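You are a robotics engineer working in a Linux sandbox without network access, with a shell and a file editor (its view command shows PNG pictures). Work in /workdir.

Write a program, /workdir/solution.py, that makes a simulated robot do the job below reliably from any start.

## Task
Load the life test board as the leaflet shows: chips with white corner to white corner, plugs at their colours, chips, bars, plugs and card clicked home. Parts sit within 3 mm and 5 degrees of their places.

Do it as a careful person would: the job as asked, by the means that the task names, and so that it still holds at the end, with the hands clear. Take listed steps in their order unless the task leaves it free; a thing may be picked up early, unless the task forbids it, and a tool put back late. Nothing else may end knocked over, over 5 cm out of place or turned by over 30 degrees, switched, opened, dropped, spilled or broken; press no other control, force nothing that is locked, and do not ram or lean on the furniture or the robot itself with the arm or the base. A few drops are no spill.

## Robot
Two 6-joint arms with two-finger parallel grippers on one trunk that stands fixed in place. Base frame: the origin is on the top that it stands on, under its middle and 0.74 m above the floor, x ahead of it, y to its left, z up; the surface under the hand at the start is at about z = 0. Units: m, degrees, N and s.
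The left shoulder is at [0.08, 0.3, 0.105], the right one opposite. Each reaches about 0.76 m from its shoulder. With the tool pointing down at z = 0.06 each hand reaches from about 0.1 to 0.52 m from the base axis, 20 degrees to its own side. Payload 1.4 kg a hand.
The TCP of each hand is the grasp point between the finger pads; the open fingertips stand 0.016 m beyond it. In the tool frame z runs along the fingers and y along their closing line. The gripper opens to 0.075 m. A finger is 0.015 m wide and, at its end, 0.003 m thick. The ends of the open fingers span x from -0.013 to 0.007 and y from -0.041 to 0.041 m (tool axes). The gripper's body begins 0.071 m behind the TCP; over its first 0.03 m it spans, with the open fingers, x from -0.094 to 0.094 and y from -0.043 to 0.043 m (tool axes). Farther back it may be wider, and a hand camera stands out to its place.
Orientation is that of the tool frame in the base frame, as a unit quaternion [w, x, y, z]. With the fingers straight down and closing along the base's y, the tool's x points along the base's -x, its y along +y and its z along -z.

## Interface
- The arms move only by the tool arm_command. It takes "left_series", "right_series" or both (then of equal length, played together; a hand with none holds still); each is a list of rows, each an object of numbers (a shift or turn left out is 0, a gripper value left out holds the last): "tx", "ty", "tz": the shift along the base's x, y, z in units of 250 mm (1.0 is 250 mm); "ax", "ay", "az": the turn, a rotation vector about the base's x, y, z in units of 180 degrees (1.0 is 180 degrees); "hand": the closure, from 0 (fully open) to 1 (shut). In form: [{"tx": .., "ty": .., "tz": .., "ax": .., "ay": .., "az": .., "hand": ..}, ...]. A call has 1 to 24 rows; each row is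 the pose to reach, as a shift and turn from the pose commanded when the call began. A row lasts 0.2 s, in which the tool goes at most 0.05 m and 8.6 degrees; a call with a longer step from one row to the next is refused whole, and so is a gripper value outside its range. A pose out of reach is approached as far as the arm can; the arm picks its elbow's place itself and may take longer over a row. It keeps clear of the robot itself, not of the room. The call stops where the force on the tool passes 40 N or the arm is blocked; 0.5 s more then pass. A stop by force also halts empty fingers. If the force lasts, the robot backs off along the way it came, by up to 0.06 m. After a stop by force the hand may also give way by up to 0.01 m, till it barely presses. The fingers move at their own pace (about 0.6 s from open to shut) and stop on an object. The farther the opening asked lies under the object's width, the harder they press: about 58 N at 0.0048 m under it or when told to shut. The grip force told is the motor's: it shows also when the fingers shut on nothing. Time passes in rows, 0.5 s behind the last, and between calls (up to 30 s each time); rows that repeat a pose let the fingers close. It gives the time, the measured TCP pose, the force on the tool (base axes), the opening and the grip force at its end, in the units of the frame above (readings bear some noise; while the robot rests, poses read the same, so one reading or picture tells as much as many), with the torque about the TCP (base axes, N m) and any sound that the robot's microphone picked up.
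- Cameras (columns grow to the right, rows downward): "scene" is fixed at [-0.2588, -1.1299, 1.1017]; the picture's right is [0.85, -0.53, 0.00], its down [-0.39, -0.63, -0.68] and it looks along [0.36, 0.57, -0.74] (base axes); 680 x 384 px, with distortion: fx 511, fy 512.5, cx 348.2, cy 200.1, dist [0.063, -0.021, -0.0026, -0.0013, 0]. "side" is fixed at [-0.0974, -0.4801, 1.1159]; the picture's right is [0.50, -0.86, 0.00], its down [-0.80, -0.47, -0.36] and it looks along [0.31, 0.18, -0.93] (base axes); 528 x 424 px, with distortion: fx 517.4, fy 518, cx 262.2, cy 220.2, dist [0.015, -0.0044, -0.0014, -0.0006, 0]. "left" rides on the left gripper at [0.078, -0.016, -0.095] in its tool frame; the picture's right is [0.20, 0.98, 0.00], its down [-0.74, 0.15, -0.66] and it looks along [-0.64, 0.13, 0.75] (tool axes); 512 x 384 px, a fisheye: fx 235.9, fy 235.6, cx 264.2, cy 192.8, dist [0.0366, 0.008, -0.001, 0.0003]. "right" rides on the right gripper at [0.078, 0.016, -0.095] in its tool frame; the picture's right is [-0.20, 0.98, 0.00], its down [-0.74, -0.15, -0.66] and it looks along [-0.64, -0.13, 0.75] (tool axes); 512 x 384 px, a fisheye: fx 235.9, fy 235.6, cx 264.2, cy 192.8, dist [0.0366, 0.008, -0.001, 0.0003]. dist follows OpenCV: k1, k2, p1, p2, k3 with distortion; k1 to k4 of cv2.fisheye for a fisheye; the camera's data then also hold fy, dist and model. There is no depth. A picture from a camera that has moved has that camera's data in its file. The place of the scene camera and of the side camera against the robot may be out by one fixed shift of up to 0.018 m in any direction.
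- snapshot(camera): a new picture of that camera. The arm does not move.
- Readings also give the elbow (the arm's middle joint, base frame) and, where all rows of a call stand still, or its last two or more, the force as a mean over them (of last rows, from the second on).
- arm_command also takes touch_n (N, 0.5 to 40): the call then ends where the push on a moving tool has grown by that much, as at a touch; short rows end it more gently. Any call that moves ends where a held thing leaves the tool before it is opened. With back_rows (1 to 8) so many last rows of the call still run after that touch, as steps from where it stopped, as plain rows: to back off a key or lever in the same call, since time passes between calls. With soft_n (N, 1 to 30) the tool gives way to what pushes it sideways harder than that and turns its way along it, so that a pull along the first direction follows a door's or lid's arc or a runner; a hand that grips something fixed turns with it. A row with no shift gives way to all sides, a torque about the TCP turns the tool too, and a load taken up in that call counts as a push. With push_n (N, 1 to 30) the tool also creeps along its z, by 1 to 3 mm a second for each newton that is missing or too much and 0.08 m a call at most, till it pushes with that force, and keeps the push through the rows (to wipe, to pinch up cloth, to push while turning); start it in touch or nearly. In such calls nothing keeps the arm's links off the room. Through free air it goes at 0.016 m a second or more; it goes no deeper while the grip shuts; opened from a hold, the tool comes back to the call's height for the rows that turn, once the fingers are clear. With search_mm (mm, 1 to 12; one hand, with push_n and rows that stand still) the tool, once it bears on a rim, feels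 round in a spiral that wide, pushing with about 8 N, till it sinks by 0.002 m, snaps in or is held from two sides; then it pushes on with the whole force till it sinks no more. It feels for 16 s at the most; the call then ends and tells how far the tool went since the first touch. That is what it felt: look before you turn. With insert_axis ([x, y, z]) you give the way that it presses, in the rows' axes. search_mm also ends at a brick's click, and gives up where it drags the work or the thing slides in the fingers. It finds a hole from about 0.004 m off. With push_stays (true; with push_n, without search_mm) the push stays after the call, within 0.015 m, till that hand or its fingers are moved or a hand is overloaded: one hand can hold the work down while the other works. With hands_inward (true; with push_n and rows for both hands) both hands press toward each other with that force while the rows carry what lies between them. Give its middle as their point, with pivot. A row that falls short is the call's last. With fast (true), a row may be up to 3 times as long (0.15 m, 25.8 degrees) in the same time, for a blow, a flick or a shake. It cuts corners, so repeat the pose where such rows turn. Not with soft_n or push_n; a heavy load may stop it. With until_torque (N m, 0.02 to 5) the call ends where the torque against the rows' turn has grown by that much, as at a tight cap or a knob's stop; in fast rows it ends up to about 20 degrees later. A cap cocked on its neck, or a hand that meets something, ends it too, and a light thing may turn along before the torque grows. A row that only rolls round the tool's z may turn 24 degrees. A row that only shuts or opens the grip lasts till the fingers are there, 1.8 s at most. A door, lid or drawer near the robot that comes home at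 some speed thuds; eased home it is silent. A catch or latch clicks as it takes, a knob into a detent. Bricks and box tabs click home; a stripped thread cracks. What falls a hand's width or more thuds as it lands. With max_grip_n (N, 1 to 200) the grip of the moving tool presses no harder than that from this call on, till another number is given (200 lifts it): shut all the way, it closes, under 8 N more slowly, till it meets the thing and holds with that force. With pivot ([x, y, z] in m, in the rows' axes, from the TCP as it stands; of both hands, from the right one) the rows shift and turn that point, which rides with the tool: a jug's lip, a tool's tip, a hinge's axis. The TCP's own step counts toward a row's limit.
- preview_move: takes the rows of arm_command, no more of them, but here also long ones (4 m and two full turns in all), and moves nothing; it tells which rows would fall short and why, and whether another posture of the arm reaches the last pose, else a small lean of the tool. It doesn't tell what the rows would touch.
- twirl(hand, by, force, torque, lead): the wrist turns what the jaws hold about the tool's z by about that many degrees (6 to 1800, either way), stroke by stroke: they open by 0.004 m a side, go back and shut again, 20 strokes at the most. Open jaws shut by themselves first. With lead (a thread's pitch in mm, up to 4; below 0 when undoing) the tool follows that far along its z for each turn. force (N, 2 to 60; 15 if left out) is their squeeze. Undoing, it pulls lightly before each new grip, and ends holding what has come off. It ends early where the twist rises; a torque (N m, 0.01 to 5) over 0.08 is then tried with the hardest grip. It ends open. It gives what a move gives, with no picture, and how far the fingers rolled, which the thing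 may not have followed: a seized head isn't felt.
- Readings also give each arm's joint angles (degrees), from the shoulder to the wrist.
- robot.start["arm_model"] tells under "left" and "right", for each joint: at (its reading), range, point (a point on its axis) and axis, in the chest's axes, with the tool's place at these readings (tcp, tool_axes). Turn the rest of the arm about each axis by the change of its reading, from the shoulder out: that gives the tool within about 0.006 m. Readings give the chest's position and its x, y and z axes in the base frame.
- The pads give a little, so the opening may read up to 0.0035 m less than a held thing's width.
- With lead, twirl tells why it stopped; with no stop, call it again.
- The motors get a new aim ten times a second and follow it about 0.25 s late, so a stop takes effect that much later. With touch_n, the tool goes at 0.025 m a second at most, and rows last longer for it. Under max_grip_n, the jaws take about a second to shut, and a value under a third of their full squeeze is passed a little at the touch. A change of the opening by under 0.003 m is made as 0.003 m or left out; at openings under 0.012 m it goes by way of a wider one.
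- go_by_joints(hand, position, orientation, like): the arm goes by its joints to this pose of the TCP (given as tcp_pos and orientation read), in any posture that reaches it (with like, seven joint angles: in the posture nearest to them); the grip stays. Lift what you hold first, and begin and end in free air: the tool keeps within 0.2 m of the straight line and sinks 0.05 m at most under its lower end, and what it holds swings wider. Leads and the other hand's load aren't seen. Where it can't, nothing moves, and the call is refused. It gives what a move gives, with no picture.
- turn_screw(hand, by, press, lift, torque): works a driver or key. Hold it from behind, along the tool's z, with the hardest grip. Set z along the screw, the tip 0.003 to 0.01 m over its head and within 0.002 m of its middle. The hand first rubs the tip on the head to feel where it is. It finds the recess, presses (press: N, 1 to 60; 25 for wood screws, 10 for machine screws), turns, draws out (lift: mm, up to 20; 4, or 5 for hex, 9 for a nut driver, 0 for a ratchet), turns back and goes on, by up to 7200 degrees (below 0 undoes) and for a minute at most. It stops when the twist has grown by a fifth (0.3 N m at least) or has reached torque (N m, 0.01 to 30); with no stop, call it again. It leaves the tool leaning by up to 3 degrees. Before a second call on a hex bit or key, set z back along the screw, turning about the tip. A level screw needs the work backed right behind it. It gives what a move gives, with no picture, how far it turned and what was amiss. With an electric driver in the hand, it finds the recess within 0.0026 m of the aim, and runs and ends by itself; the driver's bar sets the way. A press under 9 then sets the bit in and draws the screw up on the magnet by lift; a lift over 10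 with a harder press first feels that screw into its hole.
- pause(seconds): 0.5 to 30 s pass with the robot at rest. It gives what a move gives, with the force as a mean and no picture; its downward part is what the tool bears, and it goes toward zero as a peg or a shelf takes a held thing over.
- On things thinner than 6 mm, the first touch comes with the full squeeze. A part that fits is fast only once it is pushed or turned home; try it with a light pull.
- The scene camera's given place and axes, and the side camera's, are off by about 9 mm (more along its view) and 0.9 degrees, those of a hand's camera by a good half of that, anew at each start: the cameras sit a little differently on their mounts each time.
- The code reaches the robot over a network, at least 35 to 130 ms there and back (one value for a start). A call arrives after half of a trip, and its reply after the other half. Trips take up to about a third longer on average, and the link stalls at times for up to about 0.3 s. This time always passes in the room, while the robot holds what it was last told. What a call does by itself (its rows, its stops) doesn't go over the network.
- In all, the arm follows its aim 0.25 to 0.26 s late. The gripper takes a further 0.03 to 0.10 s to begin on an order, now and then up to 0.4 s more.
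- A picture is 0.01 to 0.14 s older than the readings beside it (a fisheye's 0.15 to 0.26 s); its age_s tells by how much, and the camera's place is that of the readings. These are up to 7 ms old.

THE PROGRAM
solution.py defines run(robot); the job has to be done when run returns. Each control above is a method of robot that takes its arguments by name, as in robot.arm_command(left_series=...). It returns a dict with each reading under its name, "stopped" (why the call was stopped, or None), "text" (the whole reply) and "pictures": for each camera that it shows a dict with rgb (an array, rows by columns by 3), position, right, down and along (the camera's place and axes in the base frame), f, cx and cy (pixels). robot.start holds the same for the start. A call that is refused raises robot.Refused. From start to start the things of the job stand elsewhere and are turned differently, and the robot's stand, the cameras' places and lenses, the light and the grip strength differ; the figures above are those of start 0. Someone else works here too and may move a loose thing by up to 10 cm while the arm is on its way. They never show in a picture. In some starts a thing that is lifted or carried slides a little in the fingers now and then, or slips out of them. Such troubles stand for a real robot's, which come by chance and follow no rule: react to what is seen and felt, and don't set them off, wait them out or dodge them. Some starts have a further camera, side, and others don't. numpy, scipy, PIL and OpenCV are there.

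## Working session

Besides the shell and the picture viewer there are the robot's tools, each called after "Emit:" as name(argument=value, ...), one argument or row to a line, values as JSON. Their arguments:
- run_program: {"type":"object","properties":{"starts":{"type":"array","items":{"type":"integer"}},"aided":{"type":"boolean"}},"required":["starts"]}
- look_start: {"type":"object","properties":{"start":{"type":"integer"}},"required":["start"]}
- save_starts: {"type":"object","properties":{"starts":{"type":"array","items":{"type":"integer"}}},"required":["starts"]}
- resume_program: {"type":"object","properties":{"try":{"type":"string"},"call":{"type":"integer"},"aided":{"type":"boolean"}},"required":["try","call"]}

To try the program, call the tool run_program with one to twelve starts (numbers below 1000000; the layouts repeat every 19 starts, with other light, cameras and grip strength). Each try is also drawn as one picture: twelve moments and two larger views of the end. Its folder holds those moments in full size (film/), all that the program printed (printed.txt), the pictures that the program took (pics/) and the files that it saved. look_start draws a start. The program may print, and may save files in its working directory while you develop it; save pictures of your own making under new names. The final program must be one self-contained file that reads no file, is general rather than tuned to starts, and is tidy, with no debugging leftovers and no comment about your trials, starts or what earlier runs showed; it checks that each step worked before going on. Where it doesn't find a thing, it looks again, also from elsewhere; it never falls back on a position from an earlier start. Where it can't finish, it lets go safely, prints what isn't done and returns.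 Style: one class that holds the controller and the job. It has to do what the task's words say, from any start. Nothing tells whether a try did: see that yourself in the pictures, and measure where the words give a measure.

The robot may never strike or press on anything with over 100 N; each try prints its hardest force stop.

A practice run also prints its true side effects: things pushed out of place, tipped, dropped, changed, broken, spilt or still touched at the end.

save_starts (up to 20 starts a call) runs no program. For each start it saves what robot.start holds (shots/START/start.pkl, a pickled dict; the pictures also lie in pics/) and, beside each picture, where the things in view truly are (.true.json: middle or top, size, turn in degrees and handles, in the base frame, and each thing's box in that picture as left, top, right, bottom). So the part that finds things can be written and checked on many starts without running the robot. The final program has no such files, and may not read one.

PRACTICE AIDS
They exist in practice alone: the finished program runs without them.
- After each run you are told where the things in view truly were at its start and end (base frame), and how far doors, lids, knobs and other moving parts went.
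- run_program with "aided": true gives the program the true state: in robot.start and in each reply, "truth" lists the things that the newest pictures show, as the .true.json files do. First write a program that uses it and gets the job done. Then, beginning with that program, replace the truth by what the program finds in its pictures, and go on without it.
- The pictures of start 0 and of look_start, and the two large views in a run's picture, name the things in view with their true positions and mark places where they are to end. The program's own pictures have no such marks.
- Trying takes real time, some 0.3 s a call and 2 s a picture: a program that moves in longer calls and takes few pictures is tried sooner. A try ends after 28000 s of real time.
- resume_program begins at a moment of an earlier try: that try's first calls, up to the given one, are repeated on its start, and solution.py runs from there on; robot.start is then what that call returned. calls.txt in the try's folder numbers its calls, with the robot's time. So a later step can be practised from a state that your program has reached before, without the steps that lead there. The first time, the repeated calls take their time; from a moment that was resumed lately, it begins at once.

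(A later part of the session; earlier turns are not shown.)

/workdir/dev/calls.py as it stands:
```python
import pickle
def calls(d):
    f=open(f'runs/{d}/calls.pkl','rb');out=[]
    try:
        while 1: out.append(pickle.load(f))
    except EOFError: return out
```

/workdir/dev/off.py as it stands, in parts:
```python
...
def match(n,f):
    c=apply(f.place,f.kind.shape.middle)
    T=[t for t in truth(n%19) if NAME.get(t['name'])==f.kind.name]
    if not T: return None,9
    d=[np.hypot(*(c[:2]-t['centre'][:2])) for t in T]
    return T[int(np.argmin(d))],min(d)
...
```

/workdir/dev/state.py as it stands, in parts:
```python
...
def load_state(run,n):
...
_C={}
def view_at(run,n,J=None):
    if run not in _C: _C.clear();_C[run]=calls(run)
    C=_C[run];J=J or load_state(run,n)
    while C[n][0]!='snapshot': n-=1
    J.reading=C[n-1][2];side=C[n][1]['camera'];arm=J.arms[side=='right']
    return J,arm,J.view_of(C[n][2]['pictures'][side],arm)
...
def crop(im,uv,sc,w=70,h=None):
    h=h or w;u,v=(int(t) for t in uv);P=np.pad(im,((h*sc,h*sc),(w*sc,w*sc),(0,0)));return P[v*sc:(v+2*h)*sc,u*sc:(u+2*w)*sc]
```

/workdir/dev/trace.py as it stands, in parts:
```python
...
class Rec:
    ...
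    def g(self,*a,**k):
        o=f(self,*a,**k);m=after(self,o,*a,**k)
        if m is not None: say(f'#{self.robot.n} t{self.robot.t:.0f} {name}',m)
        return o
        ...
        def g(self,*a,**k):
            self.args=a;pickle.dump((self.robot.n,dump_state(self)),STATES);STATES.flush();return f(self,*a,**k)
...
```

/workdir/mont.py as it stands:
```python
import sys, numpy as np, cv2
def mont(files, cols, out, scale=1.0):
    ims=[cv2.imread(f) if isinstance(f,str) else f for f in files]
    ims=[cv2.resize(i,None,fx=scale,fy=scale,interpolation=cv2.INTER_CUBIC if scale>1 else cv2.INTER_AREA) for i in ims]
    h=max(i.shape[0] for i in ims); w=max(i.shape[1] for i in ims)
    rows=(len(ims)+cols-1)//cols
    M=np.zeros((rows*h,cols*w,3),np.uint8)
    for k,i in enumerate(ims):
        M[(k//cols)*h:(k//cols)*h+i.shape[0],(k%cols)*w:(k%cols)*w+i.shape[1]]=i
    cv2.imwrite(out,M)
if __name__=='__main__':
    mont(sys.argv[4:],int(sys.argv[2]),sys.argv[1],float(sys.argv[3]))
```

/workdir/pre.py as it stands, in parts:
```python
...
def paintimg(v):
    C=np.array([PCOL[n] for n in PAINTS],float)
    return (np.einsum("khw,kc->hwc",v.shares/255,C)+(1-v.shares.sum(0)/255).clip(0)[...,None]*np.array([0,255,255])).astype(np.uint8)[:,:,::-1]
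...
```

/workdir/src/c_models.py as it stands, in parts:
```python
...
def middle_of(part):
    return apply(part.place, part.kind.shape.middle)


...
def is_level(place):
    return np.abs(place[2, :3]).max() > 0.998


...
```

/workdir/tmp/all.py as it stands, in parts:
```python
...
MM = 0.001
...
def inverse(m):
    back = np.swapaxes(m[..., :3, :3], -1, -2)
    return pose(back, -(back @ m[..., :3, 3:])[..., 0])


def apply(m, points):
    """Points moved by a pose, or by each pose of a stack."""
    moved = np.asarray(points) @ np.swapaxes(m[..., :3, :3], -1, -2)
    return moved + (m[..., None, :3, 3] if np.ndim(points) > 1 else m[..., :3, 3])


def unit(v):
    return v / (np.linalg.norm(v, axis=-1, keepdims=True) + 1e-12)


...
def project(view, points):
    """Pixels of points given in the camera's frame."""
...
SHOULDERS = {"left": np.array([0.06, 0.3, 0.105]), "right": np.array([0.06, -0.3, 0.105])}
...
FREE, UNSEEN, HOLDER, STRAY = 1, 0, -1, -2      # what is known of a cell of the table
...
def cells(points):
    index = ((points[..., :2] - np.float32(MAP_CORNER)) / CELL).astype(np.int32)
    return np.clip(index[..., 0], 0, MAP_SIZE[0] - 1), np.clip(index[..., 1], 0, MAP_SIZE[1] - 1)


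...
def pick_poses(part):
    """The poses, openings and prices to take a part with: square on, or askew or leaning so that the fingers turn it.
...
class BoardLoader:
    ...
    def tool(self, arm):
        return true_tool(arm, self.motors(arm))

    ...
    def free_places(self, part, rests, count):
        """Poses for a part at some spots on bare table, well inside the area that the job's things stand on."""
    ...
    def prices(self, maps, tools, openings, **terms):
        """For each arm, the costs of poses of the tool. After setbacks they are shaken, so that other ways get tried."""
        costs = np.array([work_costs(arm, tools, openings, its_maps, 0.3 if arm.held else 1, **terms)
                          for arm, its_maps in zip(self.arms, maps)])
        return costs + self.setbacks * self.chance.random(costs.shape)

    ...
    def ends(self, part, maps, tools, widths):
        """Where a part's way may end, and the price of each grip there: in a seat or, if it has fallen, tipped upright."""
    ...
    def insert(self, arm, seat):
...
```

Emit:
run_program(
  starts=[171,173,177,181,186,189],
  aided=true,
)

```text
start 171: the program ran to its end; ended at 3772 s after 2735 calls; force stops 0; side effects: none; picture: runs/038_start171/film.png
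truly, at the start (base frame, m): heat sink middle [0.345, 0.092, 0.013], turned -12.0 degrees; heat sink middle [0.1, 0.072, 0.013], turned 66.0 degrees; heat sink middle [0.438, -0.177, 0.013], turned 173.0 degrees; ceramic chip middle [0.219, 0.037, 0.017], turned -92.0 degrees; clamp bar middle [0.289, -0.646, 0.006], turned -89.0 degrees; red load plug middle [0.17, -0.757, 0.007], turned 131.0 degrees; ceramic chip middle [0.216, -0.038, 0.017], turned -92.0 degrees; clamp bar middle [0.275, -0.682, 0.006], turned -90.0 degrees; yellow load plug middle [0.121, -0.496, 0.007], turned -147.0 degrees; ceramic chip middle [0.213, -0.113, 0.017], turned -92.0 degrees; clamp bar middle [0.248, -0.774, 0.006], turned -112.0 degrees; white load plug middle [0.091, -0.583, 0.007], turned 52.0 degrees; pattern card middle [0.318, -0.57, 0.032], turned -85.0 degrees; board leaflet middle [0.56, -0.46, 0.133], turned -82.0 degrees; card block middle [0.318, -0.569, 0.007], turned -85.0 degrees; chip stand middle [0.216, -0.038, 0.006], turned -92.0 degrees
truly, at the end (base frame, m): heat sink middle [0.256, -0.351, 0.04], turned -90.0 degrees; heat sink middle [0.327, 0.036, 0.013], turned -88.0 degrees; heat sink middle [0.361, -0.251, 0.013], turned 168.0 degrees; ceramic chip middle [0.256, -0.27, 0.028], turned -90.0 degrees; clamp bar middle [0.256, -0.35, 0.064], turned -90.0 degrees; red load plug middle [0.189, -0.27, 0.033], turned -90.0 degrees; ceramic chip middle [0.298, -0.141, 0.005], turned 30.0 degrees; clamp bar middle [0.256, -0.27, 0.064], turned -90.0 degrees; yellow load plug middle [0.189, -0.35, 0.032], turned -90.0 degrees; ceramic chip middle [0.256, -0.43, 0.028], turned -90.0 degrees; clamp bar middle [0.256, -0.43, 0.038], turned -90.0 degrees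; white load plug middle [0.189, -0.43, 0.032], turned 90.0 degrees; pattern card middle [0.121, 0.11, 0.005], turned 125.0 degrees; plug carrier middle [0.18, -0.635, 0.005], turned -90.0 degrees
Not done: 1 x chip
Not done: 2 x heat sink
Not done: 1 x clamp bar
Not done: 1 x pattern card

start 173: the program ran to its end; ended at 3853 s after 2667 calls; force stops 0; side effects: none; picture: runs/038_start173/film.png
truly, at the start (base frame, m): heat sink middle [0.395, 0.101, 0.013], turned -175.0 degrees; heat sink middle [0.357, -0.051, 0.013], turned -67.0 degrees; heat sink middle [0.422, -0.143, 0.013], turned 62.0 degrees; ceramic chip middle [0.146, 0.063, 0.017], turned -65.0 degrees; clamp bar middle [0.36, -0.643, 0.006], turned -98.0 degrees; red load plug middle [-0.006, -0.723, 0.007], turned 136.0 degrees; ceramic chip middle [0.177, -0.005, 0.017], turned -65.0 degrees; clamp bar middle [0.263, -0.694, 0.006], turned -96.0 degrees; yellow load plug middle [0.141, -0.492, 0.007], turned -9.0 degrees; ceramic chip middle [0.209, -0.073, 0.017], turned -65.0 degrees; clamp bar middle [0.384, -0.717, 0.006], turned -72.0 degrees; white load plug middle [0.108, -0.679, 0.007], turned 101.0 degrees; pattern card middle [0.327, -0.582, 0.032], turned -95.0 degrees; board leaflet middle [0.554, -0.431, 0.133], turned -84.0 degrees; card block middle [0.327, -0.581, 0.007], turned -95.0 degrees; chip stand middle [0.177, -0.005, 0.006], turned -65.0 degrees
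truly, at the end (base frame, m): heat sink middle [0.256, -0.43, 0.045], turned 90.0 degrees; heat sink middle [0.256, -0.27, 0.045], turned -90.0 degrees; heat sink middle [0.255, -0.35, 0.045], turned 90.0 degrees; clamp bar middle [0.256, -0.35, 0.064], turned -90.0 degrees; red load plug middle [0.189, -0.27, 0.032], turned -90.0 degrees; clamp bar middle [0.327, -0.398, 0.008], turned -1.0 degrees; yellow load plug middle [0.189, -0.35, 0.032], turned -91.0 degrees; clamp bar middle [0.256, -0.43, 0.064], turned 90.0 degrees; white load plug middle [0.132, -0.517, 0.014], turned -99.0 degrees; pattern card middle [0.272, -0.578, 0.015], turned -14.0 degrees; plug carrier middle [0.18, -0.635, 0.005], turned -90.0 degrees
Not done: 1 x clamp bar
Not done: 1 x white plug
Not done: 1 x pattern card

start 177: the program ran to its end; ended at 2403 s after 1554 calls; force stops 0; side effects: none; picture: runs/038_start177/film.png
truly, at the start (base frame, m): heat sink middle [0.368, 0.386, 0.013], turned -139.0 degrees; heat sink middle [0.314, 0.227, 0.013], turned -84.0 degrees; heat sink middle [0.378, -0.048, 0.013], turned -69.0 degrees; ceramic chip middle [0.177, 0.187, 0.017], turned -118.0 degrees; clamp bar middle [0.39, -0.215, 0.006], turned -99.0 degrees; red load plug middle [0.249, -0.404, 0.007], turned -116.0 degrees; ceramic chip middle [0.141, 0.121, 0.017], turned -118.0 degrees; clamp bar middle [0.412, -0.296, 0.006], turned -36.0 degrees; yellow load plug middle [0.137, -0.11, 0.007], turned -95.0 degrees; ceramic chip middle [0.106, 0.055, 0.017], turned -118.0 degrees; clamp bar middle [0.228, -0.5, 0.006], turned 97.0 degrees; white load plug middle [0.085, -0.171, 0.007], turned 29.0 degrees; pattern card middle [0.311, -0.28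, 0.032], turned -72.0 degrees; card block middle [0.31, -0.279, 0.007], turned -72.0 degrees; plug carrier middle [0.18, -0.335, 0.005], turned -90.0 degrees; board leaflet middle [0.559, 0.037, 0.133], turned -89.0 degrees
truly, at the end (base frame, m): heat sink middle [0.332, 0.151, 0.013], turned 101.0 degrees; heat sink middle [0.319, 0.194, 0.013], turned -79.0 degrees; heat sink middle [0.378, -0.048, 0.013], turned -69.0 degrees; ceramic chip middle [0.256, -0.05, 0.028], turned -90.0 degrees; clamp bar middle [0.256, 0.03, 0.064], turned -90.0 degrees; red load plug middle [0.189, 0.03, 0.032], turned 90.0 degrees; ceramic chip middle [0.256, 0.03, 0.028], turned -90.0 degrees; clamp bar middle [0.256, -0.13, 0.064], turned -90.0 degrees; yellow load plug middle [0.189, -0.05, 0.032], turned -90.0 degrees; ceramic chip middle [0.256, -0.13, 0.028], turned -90.0 degrees; clamp bar middle [0.256, -0.05, 0.064], turned 90.0 degrees; white load plug middle [-0.094, -0.233, 0.007], turned 51.0 degrees; pattern card middle [0.365, -0.215, 0.028], turned -60.0 degrees
Not done: 3 x heat sink
Not done: 1 x white plug
Not done: 1 x pattern card

start 181: the program ran to its end; ended at 3417 s after 2634 calls; force stops 0; side effects: none; picture: runs/038_start181/film.png
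truly, at the start (base frame, m): heat sink middle [0.102, 0.028, 0.013], turned -7.0 degrees; heat sink middle [0.389, -0.129, 0.013], turned -67.0 degrees; heat sink middle [0.293, 0.095, 0.013], turned 103.0 degrees; ceramic chip middle [0.185, 0.18, 0.017], turned -90.0 degrees; clamp bar middle [0.271, -0.473, 0.006], turned -85.0 degrees; red load plug middle [0.027, -0.485, 0.007], turned -33.0 degrees; ceramic chip middle [0.185, 0.105, 0.017], turned -90.0 degrees; clamp bar middle [0.329, -0.55, 0.006], turned -117.0 degrees; yellow load plug middle [0.139, -0.358, 0.007], turned -36.0 degrees; ceramic chip middle [0.185, 0.03, 0.017], turned -90.0 degrees; clamp bar middle [0.241, -0.651, 0.006], turned -168.0 degrees; white load plug middle [0.107, -0.549, 0.007], turned 111.0 degrees; pattern card middle [0.321, -0.383, 0.032], turned -81.0 degrees; card block middle [0.32, -0.382, 0.007], turned -81.0 degrees; board leaflet middle [0.563, -0.221, 0.133], turned -93.0 degrees; chip stand middle [0.185, 0.105, 0.006], turned -90.0 degrees
truly, at the end (base frame, m): heat sink middle [0.256, -0.2, 0.045], turned -90.0 degrees; heat sink middle [0.256, -0.119, 0.045], turned -90.0 degrees; heat sink middle [0.442, -0.198, 0.013], turned 171.0 degrees; clamp bar middle [0.256, -0.12, 0.064], turned 90.0 degrees; red load plug middle [0.189, -0.12, 0.032], turned -91.0 degrees; ceramic chip middle [0.256, -0.28, 0.028], turned -90.0 degrees; clamp bar middle [0.256, -0.2, 0.064], turned -90.0 degrees; yellow load plug middle [0.445, -0.29, 0.014], turned 6.0 degrees; clamp bar middle [0.256, -0.28, 0.064], turned -90.0 degrees; white load plug middle [0.189, -0.28, 0.032], turned 90.0 degrees; pattern card middle [0.377, -0.296, 0.005], turned -75.0 degrees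; plug carrier middle [0.18, -0.485, 0.005], turned -90.0 degrees
Not done: 1 x heat sink
Not done: 1 x clamp bar
Not done: 1 x yellow plug
Not done: 1 x pattern card

start 186: the program ran to its end; ended at 2827 s after 2149 calls; force stops 0; side effects: none; picture: runs/038_start186/film.png
truly, at the start (base frame, m): heat sink middle [0.38, 0.646, 0.013], turned -157.0 degrees; heat sink middle [0.324, 0.468, 0.013], turned -94.0 degrees; heat sink middle [0.008, 0.546, 0.013], turned 78.0 degrees; ceramic chip middle [0.152, 0.624, 0.017], turned -90.0 degrees; clamp bar middle [0.264, -0.074, 0.006], turned -96.0 degrees; red load plug middle [-0.014, -0.119, 0.007], turned 155.0 degrees; ceramic chip middle [0.152, 0.549, 0.017], turned -90.0 degrees; clamp bar middle [0.26, -0.144, 0.006], turned -62.0 degrees; yellow load plug middle [0.108, 0.004, 0.007], turned -91.0 degrees; ceramic chip middle [0.152, 0.474, 0.017], turned -90.0 degrees; clamp bar middle [0.28, -0.237, 0.006], turned -15.0 degrees; white load plug middle [0.176, 0.025, 0.007], turned 95.0 degrees; pattern card middle [0.292, -0.024, 0.032], turned -91.0 degrees; board leaflet middle [0.509, 0.078, 0.133], turned -77.0 degrees; card block middle [0.292, -0.023, 0.007], turned -91.0 degrees; chip stand middle [0.152, 0.549, 0.006], turned -90.0 degrees
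truly, at the end (base frame, m): 
Not done: 1 x chip
Not done: 1 x pattern card

start 189: the program ran to its end; ended at 3200 s after 2357 calls; force stops 0; side effects: none; picture: runs/038_start189/film.png
truly, at the start (base frame, m): heat sink middle [0.401, 0.046, 0.013], turned -89.0 degrees; heat sink middle [0.352, -0.317, 0.013], turned 13.0 degrees; heat sink middle [0.384, -0.193, 0.013], turned -107.0 degrees; ceramic chip middle [0.161, -0.001, 0.017], turned -98.0 degrees; clamp bar middle [0.288, -0.599, 0.006], turned -62.0 degrees; red load plug middle [0.049, -0.645, 0.007], turned -55.0 degrees; ceramic chip middle [0.15, -0.075, 0.017], turned -98.0 degrees; clamp bar middle [0.277, -0.666, 0.006], turned -84.0 degrees; yellow load plug middle [0.046, -0.424, 0.007], turned -34.0 degrees; ceramic chip middle [0.139, -0.149, 0.017], turned -98.0 degrees; clamp bar middle [0.099, -0.771, 0.006], turned 102.0 degrees; white load plug middle [0.089, -0.529, 0.007], turned -179.0 degrees; pattern card middle [0.343, -0.529, 0.032], turned -73.0 degrees; board leaflet middle [0.559, -0.383, 0.133], turned -93.0 degrees; card block middle [0.342, -0.528, 0.007], turned -73.0 degrees; chip stand middle [0.15, -0.075, 0.006], turned -98.0 degrees
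truly, at the end (base frame, m): 
Not done: 1 x chip
Not done: 2 x heat sink
Not done: 1 x clamp bar
Not done: 1 x pattern card
```

```bash
cd /workdir && cat > drops.py <<'E'
import sys,re,glob,numpy as np
sys.path.insert(0,'dev');from calls import calls
NM={'chip':'ceramic chip','white plug':'white load plug','red plug':'red load plug','yellow plug':'yellow load plug'}
SH={"isn't where":'gone','another grip':'regrip',"didn't close":'noclose','out of reach':'reach','was stopped':'stop',"doesn't lie":'badhold',"doesn't enter":'noenter','has moved':'moved',"doesn't sit":'nosit',"doesn't click":'noclick','no clear way':'noway',"isn't seen":'noboard','jams':'jam','dropped':''}
for d in sorted(glob.glob(f'runs/{sys.argv[1]}*')):
    run=d[5:];C=calls(run);L=open(d+'/trace.txt').read().splitlines();print('==',run)
    for i,l in enumerate(L):
        if ' DROP ' not in l: continue
        n=int(l.split()[0][1:]);k=re.search(r'DROP (.*) \(',l)[1];p=np.array(re.search(r'\((-?\d+),(-?\d+),(-?\d+)',l).groups(),float)
        T=[t for c in C[n+3:n+75] if isinstance(c[2],dict) for t in c[2].get('truth') or [] if t['name']==NM.get(k,k)]
        t=min(T,key=lambda t:np.linalg.norm(np.array(t['centre'][:2])*1000-p[:2])) if T else None
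        out=[]
        for m in L[i+1:]:
            w=m.split()
            if ' DROP ' in m: break
            if len(w)>3 and w[2]=='plan':
                if k not in m: break
                if ' held ' in m: out.append('>'+('inf' if 'inf' in m else 'S' if 'seat' in m else 'T'))
                else: out.append(w[0]+re.search(r'\(.*?\)',m)[0]+('inf' if 'price inf' in m else ''))
            elif 'TROUBLE' in m: out.append(next((v for a,v in SH.items() if a in m),'?'))
            elif 'plan_shove' in m: out.append('noshove' if 'None' in m else 'shove')
            elif len(w)>3 and w[2]=='survey': out.append('sv')
            elif "'snap'" in m or ('check_seated heat' in m): out.append('OK');break
        s=re.sub(r'(sv ){3,}','sv* ',' '.join(out)+' ')
        print(f"#{n} {k} z{p[2]:.0f} ->",t and (np.round(np.array(t['centre'])*1000).astype(int).tolist(),t['yaw'],t['tilt']),s[:int(sys.argv[2]) if len(sys.argv)>2 else 230])
E
python drops.py 038
```

```text
== 038_start171
#93 chip z58 -> ([238, -64, 13], -95.0, 22)  #95(213,-113,12,y-92) >S OK 
#1193 heat sink z91 -> ([401, -196, 13], 172.0, 0)  #1194(343,91,0,y167) >S OK 
#1245 heat sink z64 -> ([248, 27, 21], -92.0, 160)  sv #1300(401,-193,0,y172) gone #1307(252,25,33,y88,LEAN)inf #1307(359,-242,30,y80,LEAN)inf shove #1321(266,43,26,y78,UD)inf #1321(363,-215,33,y-154,LEAN)inf shove #1335(276,31,26,y83,UD)inf #1335(363,-215,33,y-154,LEAN)inf shove 
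#1399 clamp bar z110 -> ([255, -559, 8], -166.0, 90)  #1400(290,-647,0,y90) >S OK 
#1671 white plug z113 -> ([238, -315, 32], 165.0, 18)  sv #1743(243,-305,15,y164,LEAN)inf shove #1755(191,-301,24,y1) >T #1781(155,-18,7,y180) >T #1809(155,70,0,y-30) >S OK 
#1906 yellow plug z116 -> ([225, -227, 25], -87.0, 90)  sv #1978(241,-222,7,y-86,LEAN)inf noshove sv #2049(238,-221,6,y93,LEAN) gone #2060(214,-217,16,y-88)inf noshove sv #2128(238,-222,7,y93,LEAN) regrip #2135(241,-221,14,y94,LEAN) gone #2143(213,-227,23,y92) >T #2168(111,54,7,y150) 
#2272 red plug z96 -> None  sv #2344(403,-291,3,y-104,LEAN) gone #2354(395,-289,27,y-103,UD) >T #2378(190,105,28,y-60,UD) >T #2407(120,18,7,y180) >T #2433(190,105,0,y-90) >S OK 
#2543 pattern card z75 -> ([292, -524, 14], -88.0, 61)  sv #2615(295,-550,-3,y92,LEAN) >T #2641(96,154,3,y-30,SIDE) >inf #2665(95,153,3,y-29,SIDE)inf shove #2679(107,154,3,y-28,SIDE)inf shove #2689(85,117,3,y-20,SIDE)inf shove #2699(133,148,6,y-66,SIDE)inf shove #2709(103,123,3,y-49,S
== 038_start173
#93 chip z113 -> ([289, -215, 23], -82.0, 0)  #94(209,-68,12,y-65) >S OK 
#416 heat sink z34 -> ([357, -50, 13], -67.0, 0)  #418(393,102,0,y5) >S OK 
#472 heat sink z63 -> ([413, -149, 13], 68.0, 0)  sv #546(412,-148,0,y68) >S OK 
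#634 clamp bar z120 -> ([260, -427, 105], 89.0, 1)  #635(359,-641,0,y82) >S OK 
#1364 white plug z85 -> ([131, -519, 14], -99.0, 180)  sv #1436(400,-1031,13,y116,SIDE)inf noshove sv #1507(400,-1031,13,y116,SIDE)inf noshove sv #1578(400,-1031,13,y116,SIDE)inf noshove sv #1649(186,659,7,y-164,LEAN) gone sv #1726(392,-1047,13,y86,SIDE)inf noshove sv #1797(151,638,1
#1831 yellow plug z48 -> ([83, -598, 14], 40.0, 180)  sv #1904(81,-594,28,y40,UD) >T #1929(101,-534,7,y60) >T #1953(85,-560,0,y-90) >S OK 
#2035 red plug z49 -> None  sv #2108(128,-562,7,y-118) >T #2134(225,35,0,y-120) >S OK 
#2204 pattern card z71 -> ([312, -574, 19], 5.0, 87)  sv #2276(289,-587,3,y6,SIDE) noclose #2294(283,-579,3,y8,SIDE) noclose #2310(261,-571,3,y-1,SIDE)inf noshove sv #2381(261,-571,3,y-1,SIDE)inf noshove sv #2452(261,-571,3,y-1,SIDE)inf noshove sv #2523(261,-571,3,y-1,SIDE)inf nosho
== 038_start177
#93 chip z58 -> ([118, 46, 17], -117.0, 0)  #95(138,118,12,y-118) >S OK 
#366 heat sink z97 -> ([331, 155, 13], 99.0, 180)  #367(313,227,0,y96) regrip #372(312,228,0,y95) regrip #376(313,229,0,y95) noclose #389(312,228,0,y95) regrip #393(313,221,0,y97) noclose #406(313,220,0,y97) noclose #420(314,213,0,y98) noclose #433(316,209,0,y99) noclose 
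#466 clamp bar z89 -> ([329, -134, 8], -1.0, 90)  #467(414,-297,0,y144) >S OK 
#856 yellow plug z116 -> ([127, -106, 7], -1.0, 90)  sv #925(127,-119,7,y179) >T #951(101,-96,7,y-60) >T #977(50,-140,0,y90) >S OK 
#1053 red plug z64 -> ([256, -369, 7], -107.0, 90)  sv #1126(270,-373,7,y-107) >T #1152(101,-96,7,y-60) >T #1177(50,-105,0,y120) >S OK 
#1240 pattern card z48 -> ([365, -215, 28], -60.0, 180)  sv #1312(-85,-143,4,y-0) gone sv #1390(235,787,26,y-30,LEAN) gone sv #1468(-85,-143,4,y-0) gone sv #1546(-85,-143,4,y-0) gone 
== 038_start181
#92 chip z119 -> ([261, -7, 5], -90.0, 0)  #93(184,104,12,y-90) >S OK 
#341 heat sink z106 -> ([308, -243, 113], -82.0, 0)  #342(102,28,0,y-8) >S OK 
#394 heat sink z99 -> ([357, -263, 22], -119.0, 12)  sv #466(443,-197,0,y171)inf #466(359,-263,0,y56) >S OK 
#1146 clamp bar z82 -> ([289, -464, 8], -92.0, 90)  #1147(240,-652,0,y12) >S OK 
#1442 white plug z40 -> ([106, -539, 7], 111.0, 90)  sv #1515(93,-542,7,y110) >T #1542(120,-18,7,y180) >T #1570(120,70,0,y-90) >S OK 
#1637 yellow plug z135 -> ([445, -290, 14], 6.0, 69)  sv* #2135(449,-296,0,y5)inf noshove sv 
#2224 red plug z130 -> ([331, -237, 13], -61.0, 90)  sv #2284(325,-224,13,y-60,SIDE)inf shove #2296(336,-266,13,y-13,SIDE) >T reach >T #2327(129,86,13,y-120,SIDE) regrip #2332(131,86,13,y-130,SIDE) >T #2357(120,-140,0,y0) >S OK 
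#2431 pattern card z54 -> ([382, -392, 10], 168.0, 86)  sv #2503(401,-368,-0,y-120,LEAN)inf shove #2515(394,-320,3,y-99,SIDE)inf shove #2525(390,-342,3,y-83,SIDE)inf shove #2535(394,-301,3,y-86,SIDE)inf shove #2545(372,-266,3,y-75,SIDE) gone sv #2625(375,-270,3,y-76,SIDE) regrip 
== 038_start186
#92 chip z90 -> None  #93(153,624,12,y-90) >S OK 
#579 heat sink z44 -> None  #581(324,467,0,y87) gone #586(381,646,0,y23) >S OK 
#639 heat sink z33 -> None  sv #712(42,548,0,y70) >S OK 
#798 clamp bar z45 -> None  #800(279,-237,0,y165) >S OK 
#1002 white plug z40 -> None  sv #1075(164,21,7,y95) >T #1102(181,-19,7,y30) >T #1130(190,-70,0,y120) >S OK 
#1197 yellow plug z47 -> None  sv #1251(159,-4,7,y45) >T #1277(190,-70,0,y180) >S OK 
#1362 red plug z97 -> None  sv #1434(327,95,7,y124) >T #1461(181,-54,7,y30) >T #1489(190,-35,0,y120) >S OK 
#1571 pattern card z46 -> None  sv #1643(303,-17,11,y71,LEAN)inf noshove sv #1715(303,-17,11,y71,LEAN)inf noshove sv #1787(303,-17,11,y71,LEAN)inf noshove sv #1859(303,-17,11,y71,LEAN)inf noshove sv #1931(303,-17,11,y71,LEAN)inf noshove sv #2003(303,-17,11,y71,
== 038_start189
#92 chip z72 -> None  #93(150,-72,12,y-98) >S OK 
#853 heat sink z79 -> None  #854(399,45,0,y91) >S OK 
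#908 heat sink z100 -> None  sv #980(355,-265,31,y-148,LEAN)inf #980(388,-213,26,y41,UD)inf shove sv #1063(371,-301,26,y28,UD)inf #1063(386,-220,26,y41,UD)inf shove #1076(390,-335,26,y22,UD)inf #1076(371,-159,32,y27,LEAN)inf shove #1086(384,-344,26,y26,UD)in
#1133 clamp bar z75 -> None  #1134(277,-668,0,y96) >S OK 
#1468 white plug z46 -> None  sv #1541(103,-564,7,y-161) >T #1567(101,-569,7,y-120) >T stop sv #1655(93,-567,7,y-121) >T #1682(85,-490,0,y60) >S OK 
#1753 yellow plug z35 -> None  sv #1826(69,-456,7,y8) >T #1852(225,-105,0,y90) >S OK 
#1913 red plug z43 -> None  sv #1986(95,-583,7,y-84) >T #2012(120,-525,0,y60) >S OK 
#2093 pattern card z74 -> None  sv #2165(296,-523,9,y-84,LEAN) gone sv #2246(297,-524,7,y-84,LEAN) moved #2256(291,-529,12,y-86,LEAN) gone sv #2335(296,-524,9,y-84,LEAN) moved #2345(291,-542,17,y-89,LEAN)inf shove 
```

```bash
cd /workdir && cat > kk.py <<'E'
"""kk.py run from to: one-line story"""
import sys,re
SH={"isn't where":'gone','another grip':'regrip',"didn't close":'noclose','out of reach':'reach','was stopped':'stop',"doesn't lie":'badhold',"doesn't enter":'noenter','has moved':'moved',"doesn't sit":'nosit',"doesn't click":'noclick','no clear way':'noway',"isn't seen":'noboard','jams':'jam','dropped':''}
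for a in sys.argv[1:]:
    run,lo,hi=a.split(':');out=[]
    for m in open(f'runs/{run}/trace.txt'):
        w=m.split();g=re.match(r' *#(\d+)',m)
        if not g or not int(lo)<=int(g[1])<=int(hi): continue
        if ' DROP ' in m: out.append('DROP')
        elif len(w)>3 and w[2]=='plan':
            if ' held ' in m: out.append('>'+('inf' if 'inf' in m else 'S' if 'seat' in m else 'T'))
            else: out.append(w[0]+w[3][:2]+re.search(r'\(.*?\)',m)[0]+('inf' if 'price inf' in m else ''))
        elif 'TROUBLE' in m: out.append(next((v for a,v in SH.items() if a in m),'?'))
        elif 'plan_shove' in m: out.append('noshove' if 'None' in m else 'shove')
        elif len(w)>3 and w[2]=='survey': out.append('sv')
        elif "'snap'" in m or ('check_seated heat' in m): out.append('OK')
    print(run,' '.join(out)[:700])
E
python kk.py 038_start171:200:1170 038_start186:200:560 038_start189:200:830 038_start173:700:1340 038_start177:560:830 038_start181:500:1120 038_start173:170:400 038_start181:170:320
```

```text
038_start171 sv #267ch(245,-73,9,y-1,UD) >T #292ch(295,-105,9,y0,UD) >T #321ch(155,140,0,y-150) >T #345ch(295,-70,0,y-90) >S noenter >T #515ch(295,-70,0,y-90) >S noenter >T #679ch(120,-35,0,y-30) >S noenter >T #844ch(365,-175,0,y-90) >S badhold >inf #1002ch(366,-175,0,y-90) >S noenter >T
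038_start186 sv #267ch(85,2,12,y86) gone sv #345ch(85,2,12,y86) gone sv #404ch(85,2,12,y86) gone sv sv #554ch(85,2,12,y86) gone
038_start189 sv sv sv sv sv sv sv sv
038_start173 OK sv sv sv sv sv sv sv sv
038_start177 sv sv #660cl(346,-134,8,y179,SIDE)inf shove #673cl(332,-167,8,y0,SIDE)inf shove #683cl(351,-192,3,y179,SIDE)inf shove #693cl(352,-187,8,y3,SIDE)inf shove #703cl(393,-193,0,y1) >S OK #738wh(79,-160,7,y29)inf shove #749wh(54,-133,7,y31)inf shove #763wh(42,-112,7,y24)inf shove #773wh(16,-126,7,y26)inf shove #783wh(-27,-140,7,y11)inf shove #796wh(-1,-131,7,y-10)inf shove #809wh(-32,-164,7,y-5)inf shove #822wh(-67,-185,7,y22)inf shove
038_start181 OK #501he(442,-196,0,y171)inf noshove sv #560he(442,-196,0,y171)inf noshove sv #631he(442,-196,0,y171)inf noshove sv #702he(442,-196,0,y171)inf noshove sv #773he(442,-196,0,y171)inf noshove sv #844he(442,-196,0,y171)inf noshove sv #915he(442,-196,0,y171)inf noshove sv #986he(442,-196,0,y171)inf noshove sv #1057he(442,-196,0,y171)inf noshove
038_start173 OK sv #268ch(290,-214,28,y9,UD) regrip #275ch(288,-212,12,y-83)inf noshove sv #346ch(289,-211,16,y-82) >S OK #399he(358,-49,0,y113)
038_start181 OK sv #270ch(262,-8,0,y-90) >S
```

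```bash
cd /workdir && cat > tmp/why.py <<'E'
exec(open('pre.py').read()); exec(open('dev/state.py').read())
ims=[]
for a in sys.argv[1:]:
    run,n,ki=a.split(':');J=load_state(run,int(n));p=J.args[0];k=p.kind;J.setbacks=0
    maps=[J.maps(a,p) for a in J.arms]
    s,o,e=pick_poses(p);pk=np.isfinite(J.prices(maps,s,o)+e).any(1)
    g,final=J.ends(p,maps,k.grips,k.widths)
    print(a,k.name,(middle_of(p)/MM).round(),'picks',pk.sum(1),'final',np.isfinite(final).any(1).sum(1),'spots',len(J.free_places(p,[np.eye(4)],70))//12,'loose',[(q.kind.name[:2],(middle_of(q)/MM).round().astype(int).tolist(),round(q.score,2)) for q in J.parts if q.seat is None and (q.score<.65 or not is_level(q.place))])
    H=maps[0].tight;im=np.dstack([np.uint8(np.clip(H/.08,0,1)**.5*255)]*3);im[(J.ground==HOLDER)]=(255,0,0);im[(J.ground==STRAY)]=(0,0,255);im[(J.ground==UNSEEN)&(H==0)]=(40,70,40)
    im[cells(apply(p.place,k.skin))]=(0,255,255);cx,cy=cells(middle_of(p));im=np.pad(im,((90,90),(90,90),(0,0)))[cx:cx+180,cy:cy+180]
    ims.append(cv2.resize(im[::-1,::-1],None,fx=2,fy=2,interpolation=0))
cv2.imwrite('tmp/o.png',np.hstack(ims))
E
python tmp/why.py 038_start177:749:3 038_start177:660:2 038_start171:1321:1 038_start189:1063:1 038_start171:2665:6 038_start181:2515:6
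```

```text
Traceback (most recent call last):
  File "/workdir/tmp/why.py", line 4, in <module>
    run,n,ki=a.split(':');J=load_state(run,int(n));p=J.args[0];k=p.kind;J.setbacks=0
                                                                 ^^^^^^
AttributeError: 'types.SimpleNamespace' object has no attribute 'kind'
```

View /workdir/tmp/o.png

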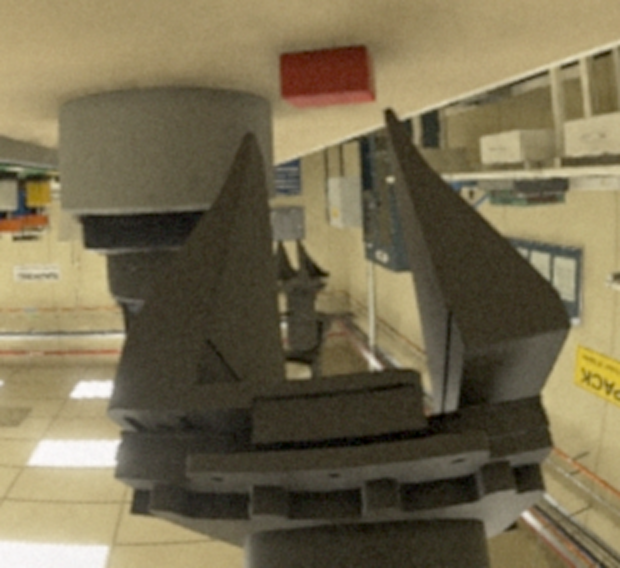

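```bash
cd /workdir && sed -i 's/p=J.args\[0\];/p=J.loose(KINDS[int(ki)])[0];/' tmp/why.py && python tmp/why.py 038_start177:749:3 038_start177:660:2 038_start171:1321:1 038_start189:1063:1 038_start171:2665:6 038_start181:2515:6
```

```text
038_start177:749:3 white plug [  61. -145.    7.] picks [40 31] final [106 118] spots 1 loose [('he', [318, 142, 52], 0.66)]
038_start177:660:2 clamp bar [ 340. -134.    8.] picks [14 42] final [0 0] spots 0 loose [('he', [318, 142, 52], 0.66), ('cl', [340, -134, 8], 0.3), ('wh', [86, -172, 7], 0.6)]
038_start171:1321:1 heat sink [266.  43.  13.] picks [24 29] final [0 0] spots 0 loose [('pa', [319, -572, 32], 0.62), ('cl', [276, -684, 6], 0.62), ('re', [171, -758, 7], 0.61), ('he', [358, -217, 21], 0.55)]
038_start189:1063:1 heat sink [ 371. -301.   13.] picks [ 0 22] final [0 0] spots 0 loose [('pa', [342, -532, 32], 0.62)]
038_start171:2665:6 pattern card [119. 139.   5.] picks [3 7] final [ 0 72] spots 10 loose [('cl', [257, -428, 30], 0.63)]
038_start181:2515:6 pattern card [ 390. -348.    5.] picks [0 0] final [ 0 72] spots 0 loose [('ye', [358, -360, 42], 0.4)]
```

View /workdir/tmp/o.png

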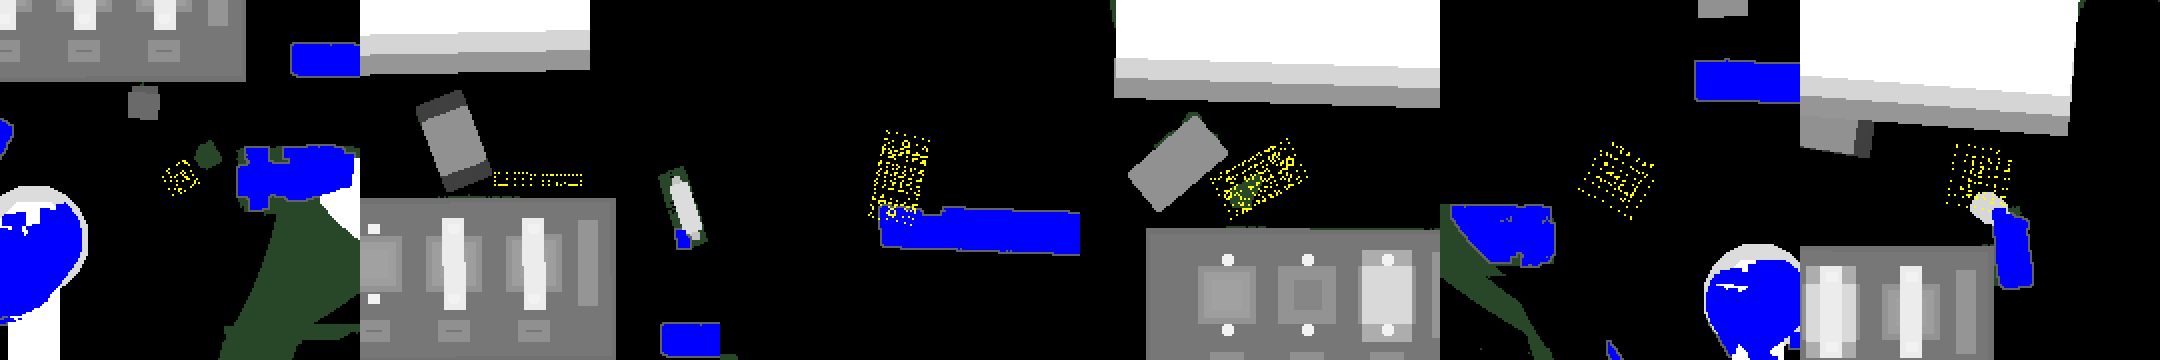

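```bash
cd /workdir && grep -h "DROP chip" runs/038_start18[69]/trace.txt; cat > tmp/near.py <<'E'
"""near.py run:from:to:x:y[:count] crops of the nearest hand views of a spot"""
exec(open('pre.py').read()); exec(open('dev/state.py').read())
rows=[]
for a in sys.argv[1:]:
    run,lo,hi,x,y,*c=a.split(':');C=_C.get(run) or calls(run);_C.clear();_C[run]=C;J=load_state(run,int(hi));P=np.array([int(x),int(y),12])*MM;found=[]
    for n in range(int(lo),int(hi)+1):
        if C[n][0]=='snapshot' and C[n][1]['camera'] in SHOULDERS:
            side=C[n][1]['camera'];arm=J.arms[side=='right'];J.reading=C[n-1][2];q=apply(inverse(J.tool(arm)@arm.mount),P)
            if unit(q)[2]>.68: found.append((np.linalg.norm(q),n,q))
    for d,n,q in sorted(found,key=lambda f:f[0])[:int(c[0]) if c else 1]:
        _,arm,v=view_at(run,n,J);uv=project(v,q);w=int(np.clip((float(c[1]) if c[1:] else 50)*.236/d,25,190))
        im=crop((255*(v.rgb[:,:,::-1]/255)**.8).astype(np.uint8),uv,1,w);pi=crop(paintimg(v),uv,1,w)
        im=np.vstack([cv2.resize(im,(320,320),interpolation=cv2.INTER_CUBIC),cv2.resize(pi,(320,320),interpolation=0)]);cv2.putText(im,f'{run[-3:]} #{n} {d:.2f}',(4,16),0,.55,(255,255,255),1);rows.append(im)
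cv2.imwrite('tmp/o.png',np.hstack(rows))
E
python tmp/near.py 038_start171:270:280:238:-64 038_start171:346:358:295:-70 038_start173:1370:1436:131:-519:2 038_start173:1200:1340:327:-398:2:90
```

```text
#92 DROP chip (211,362,90,y-88)
#92 DROP chip (203,-186,72,y-95)
```

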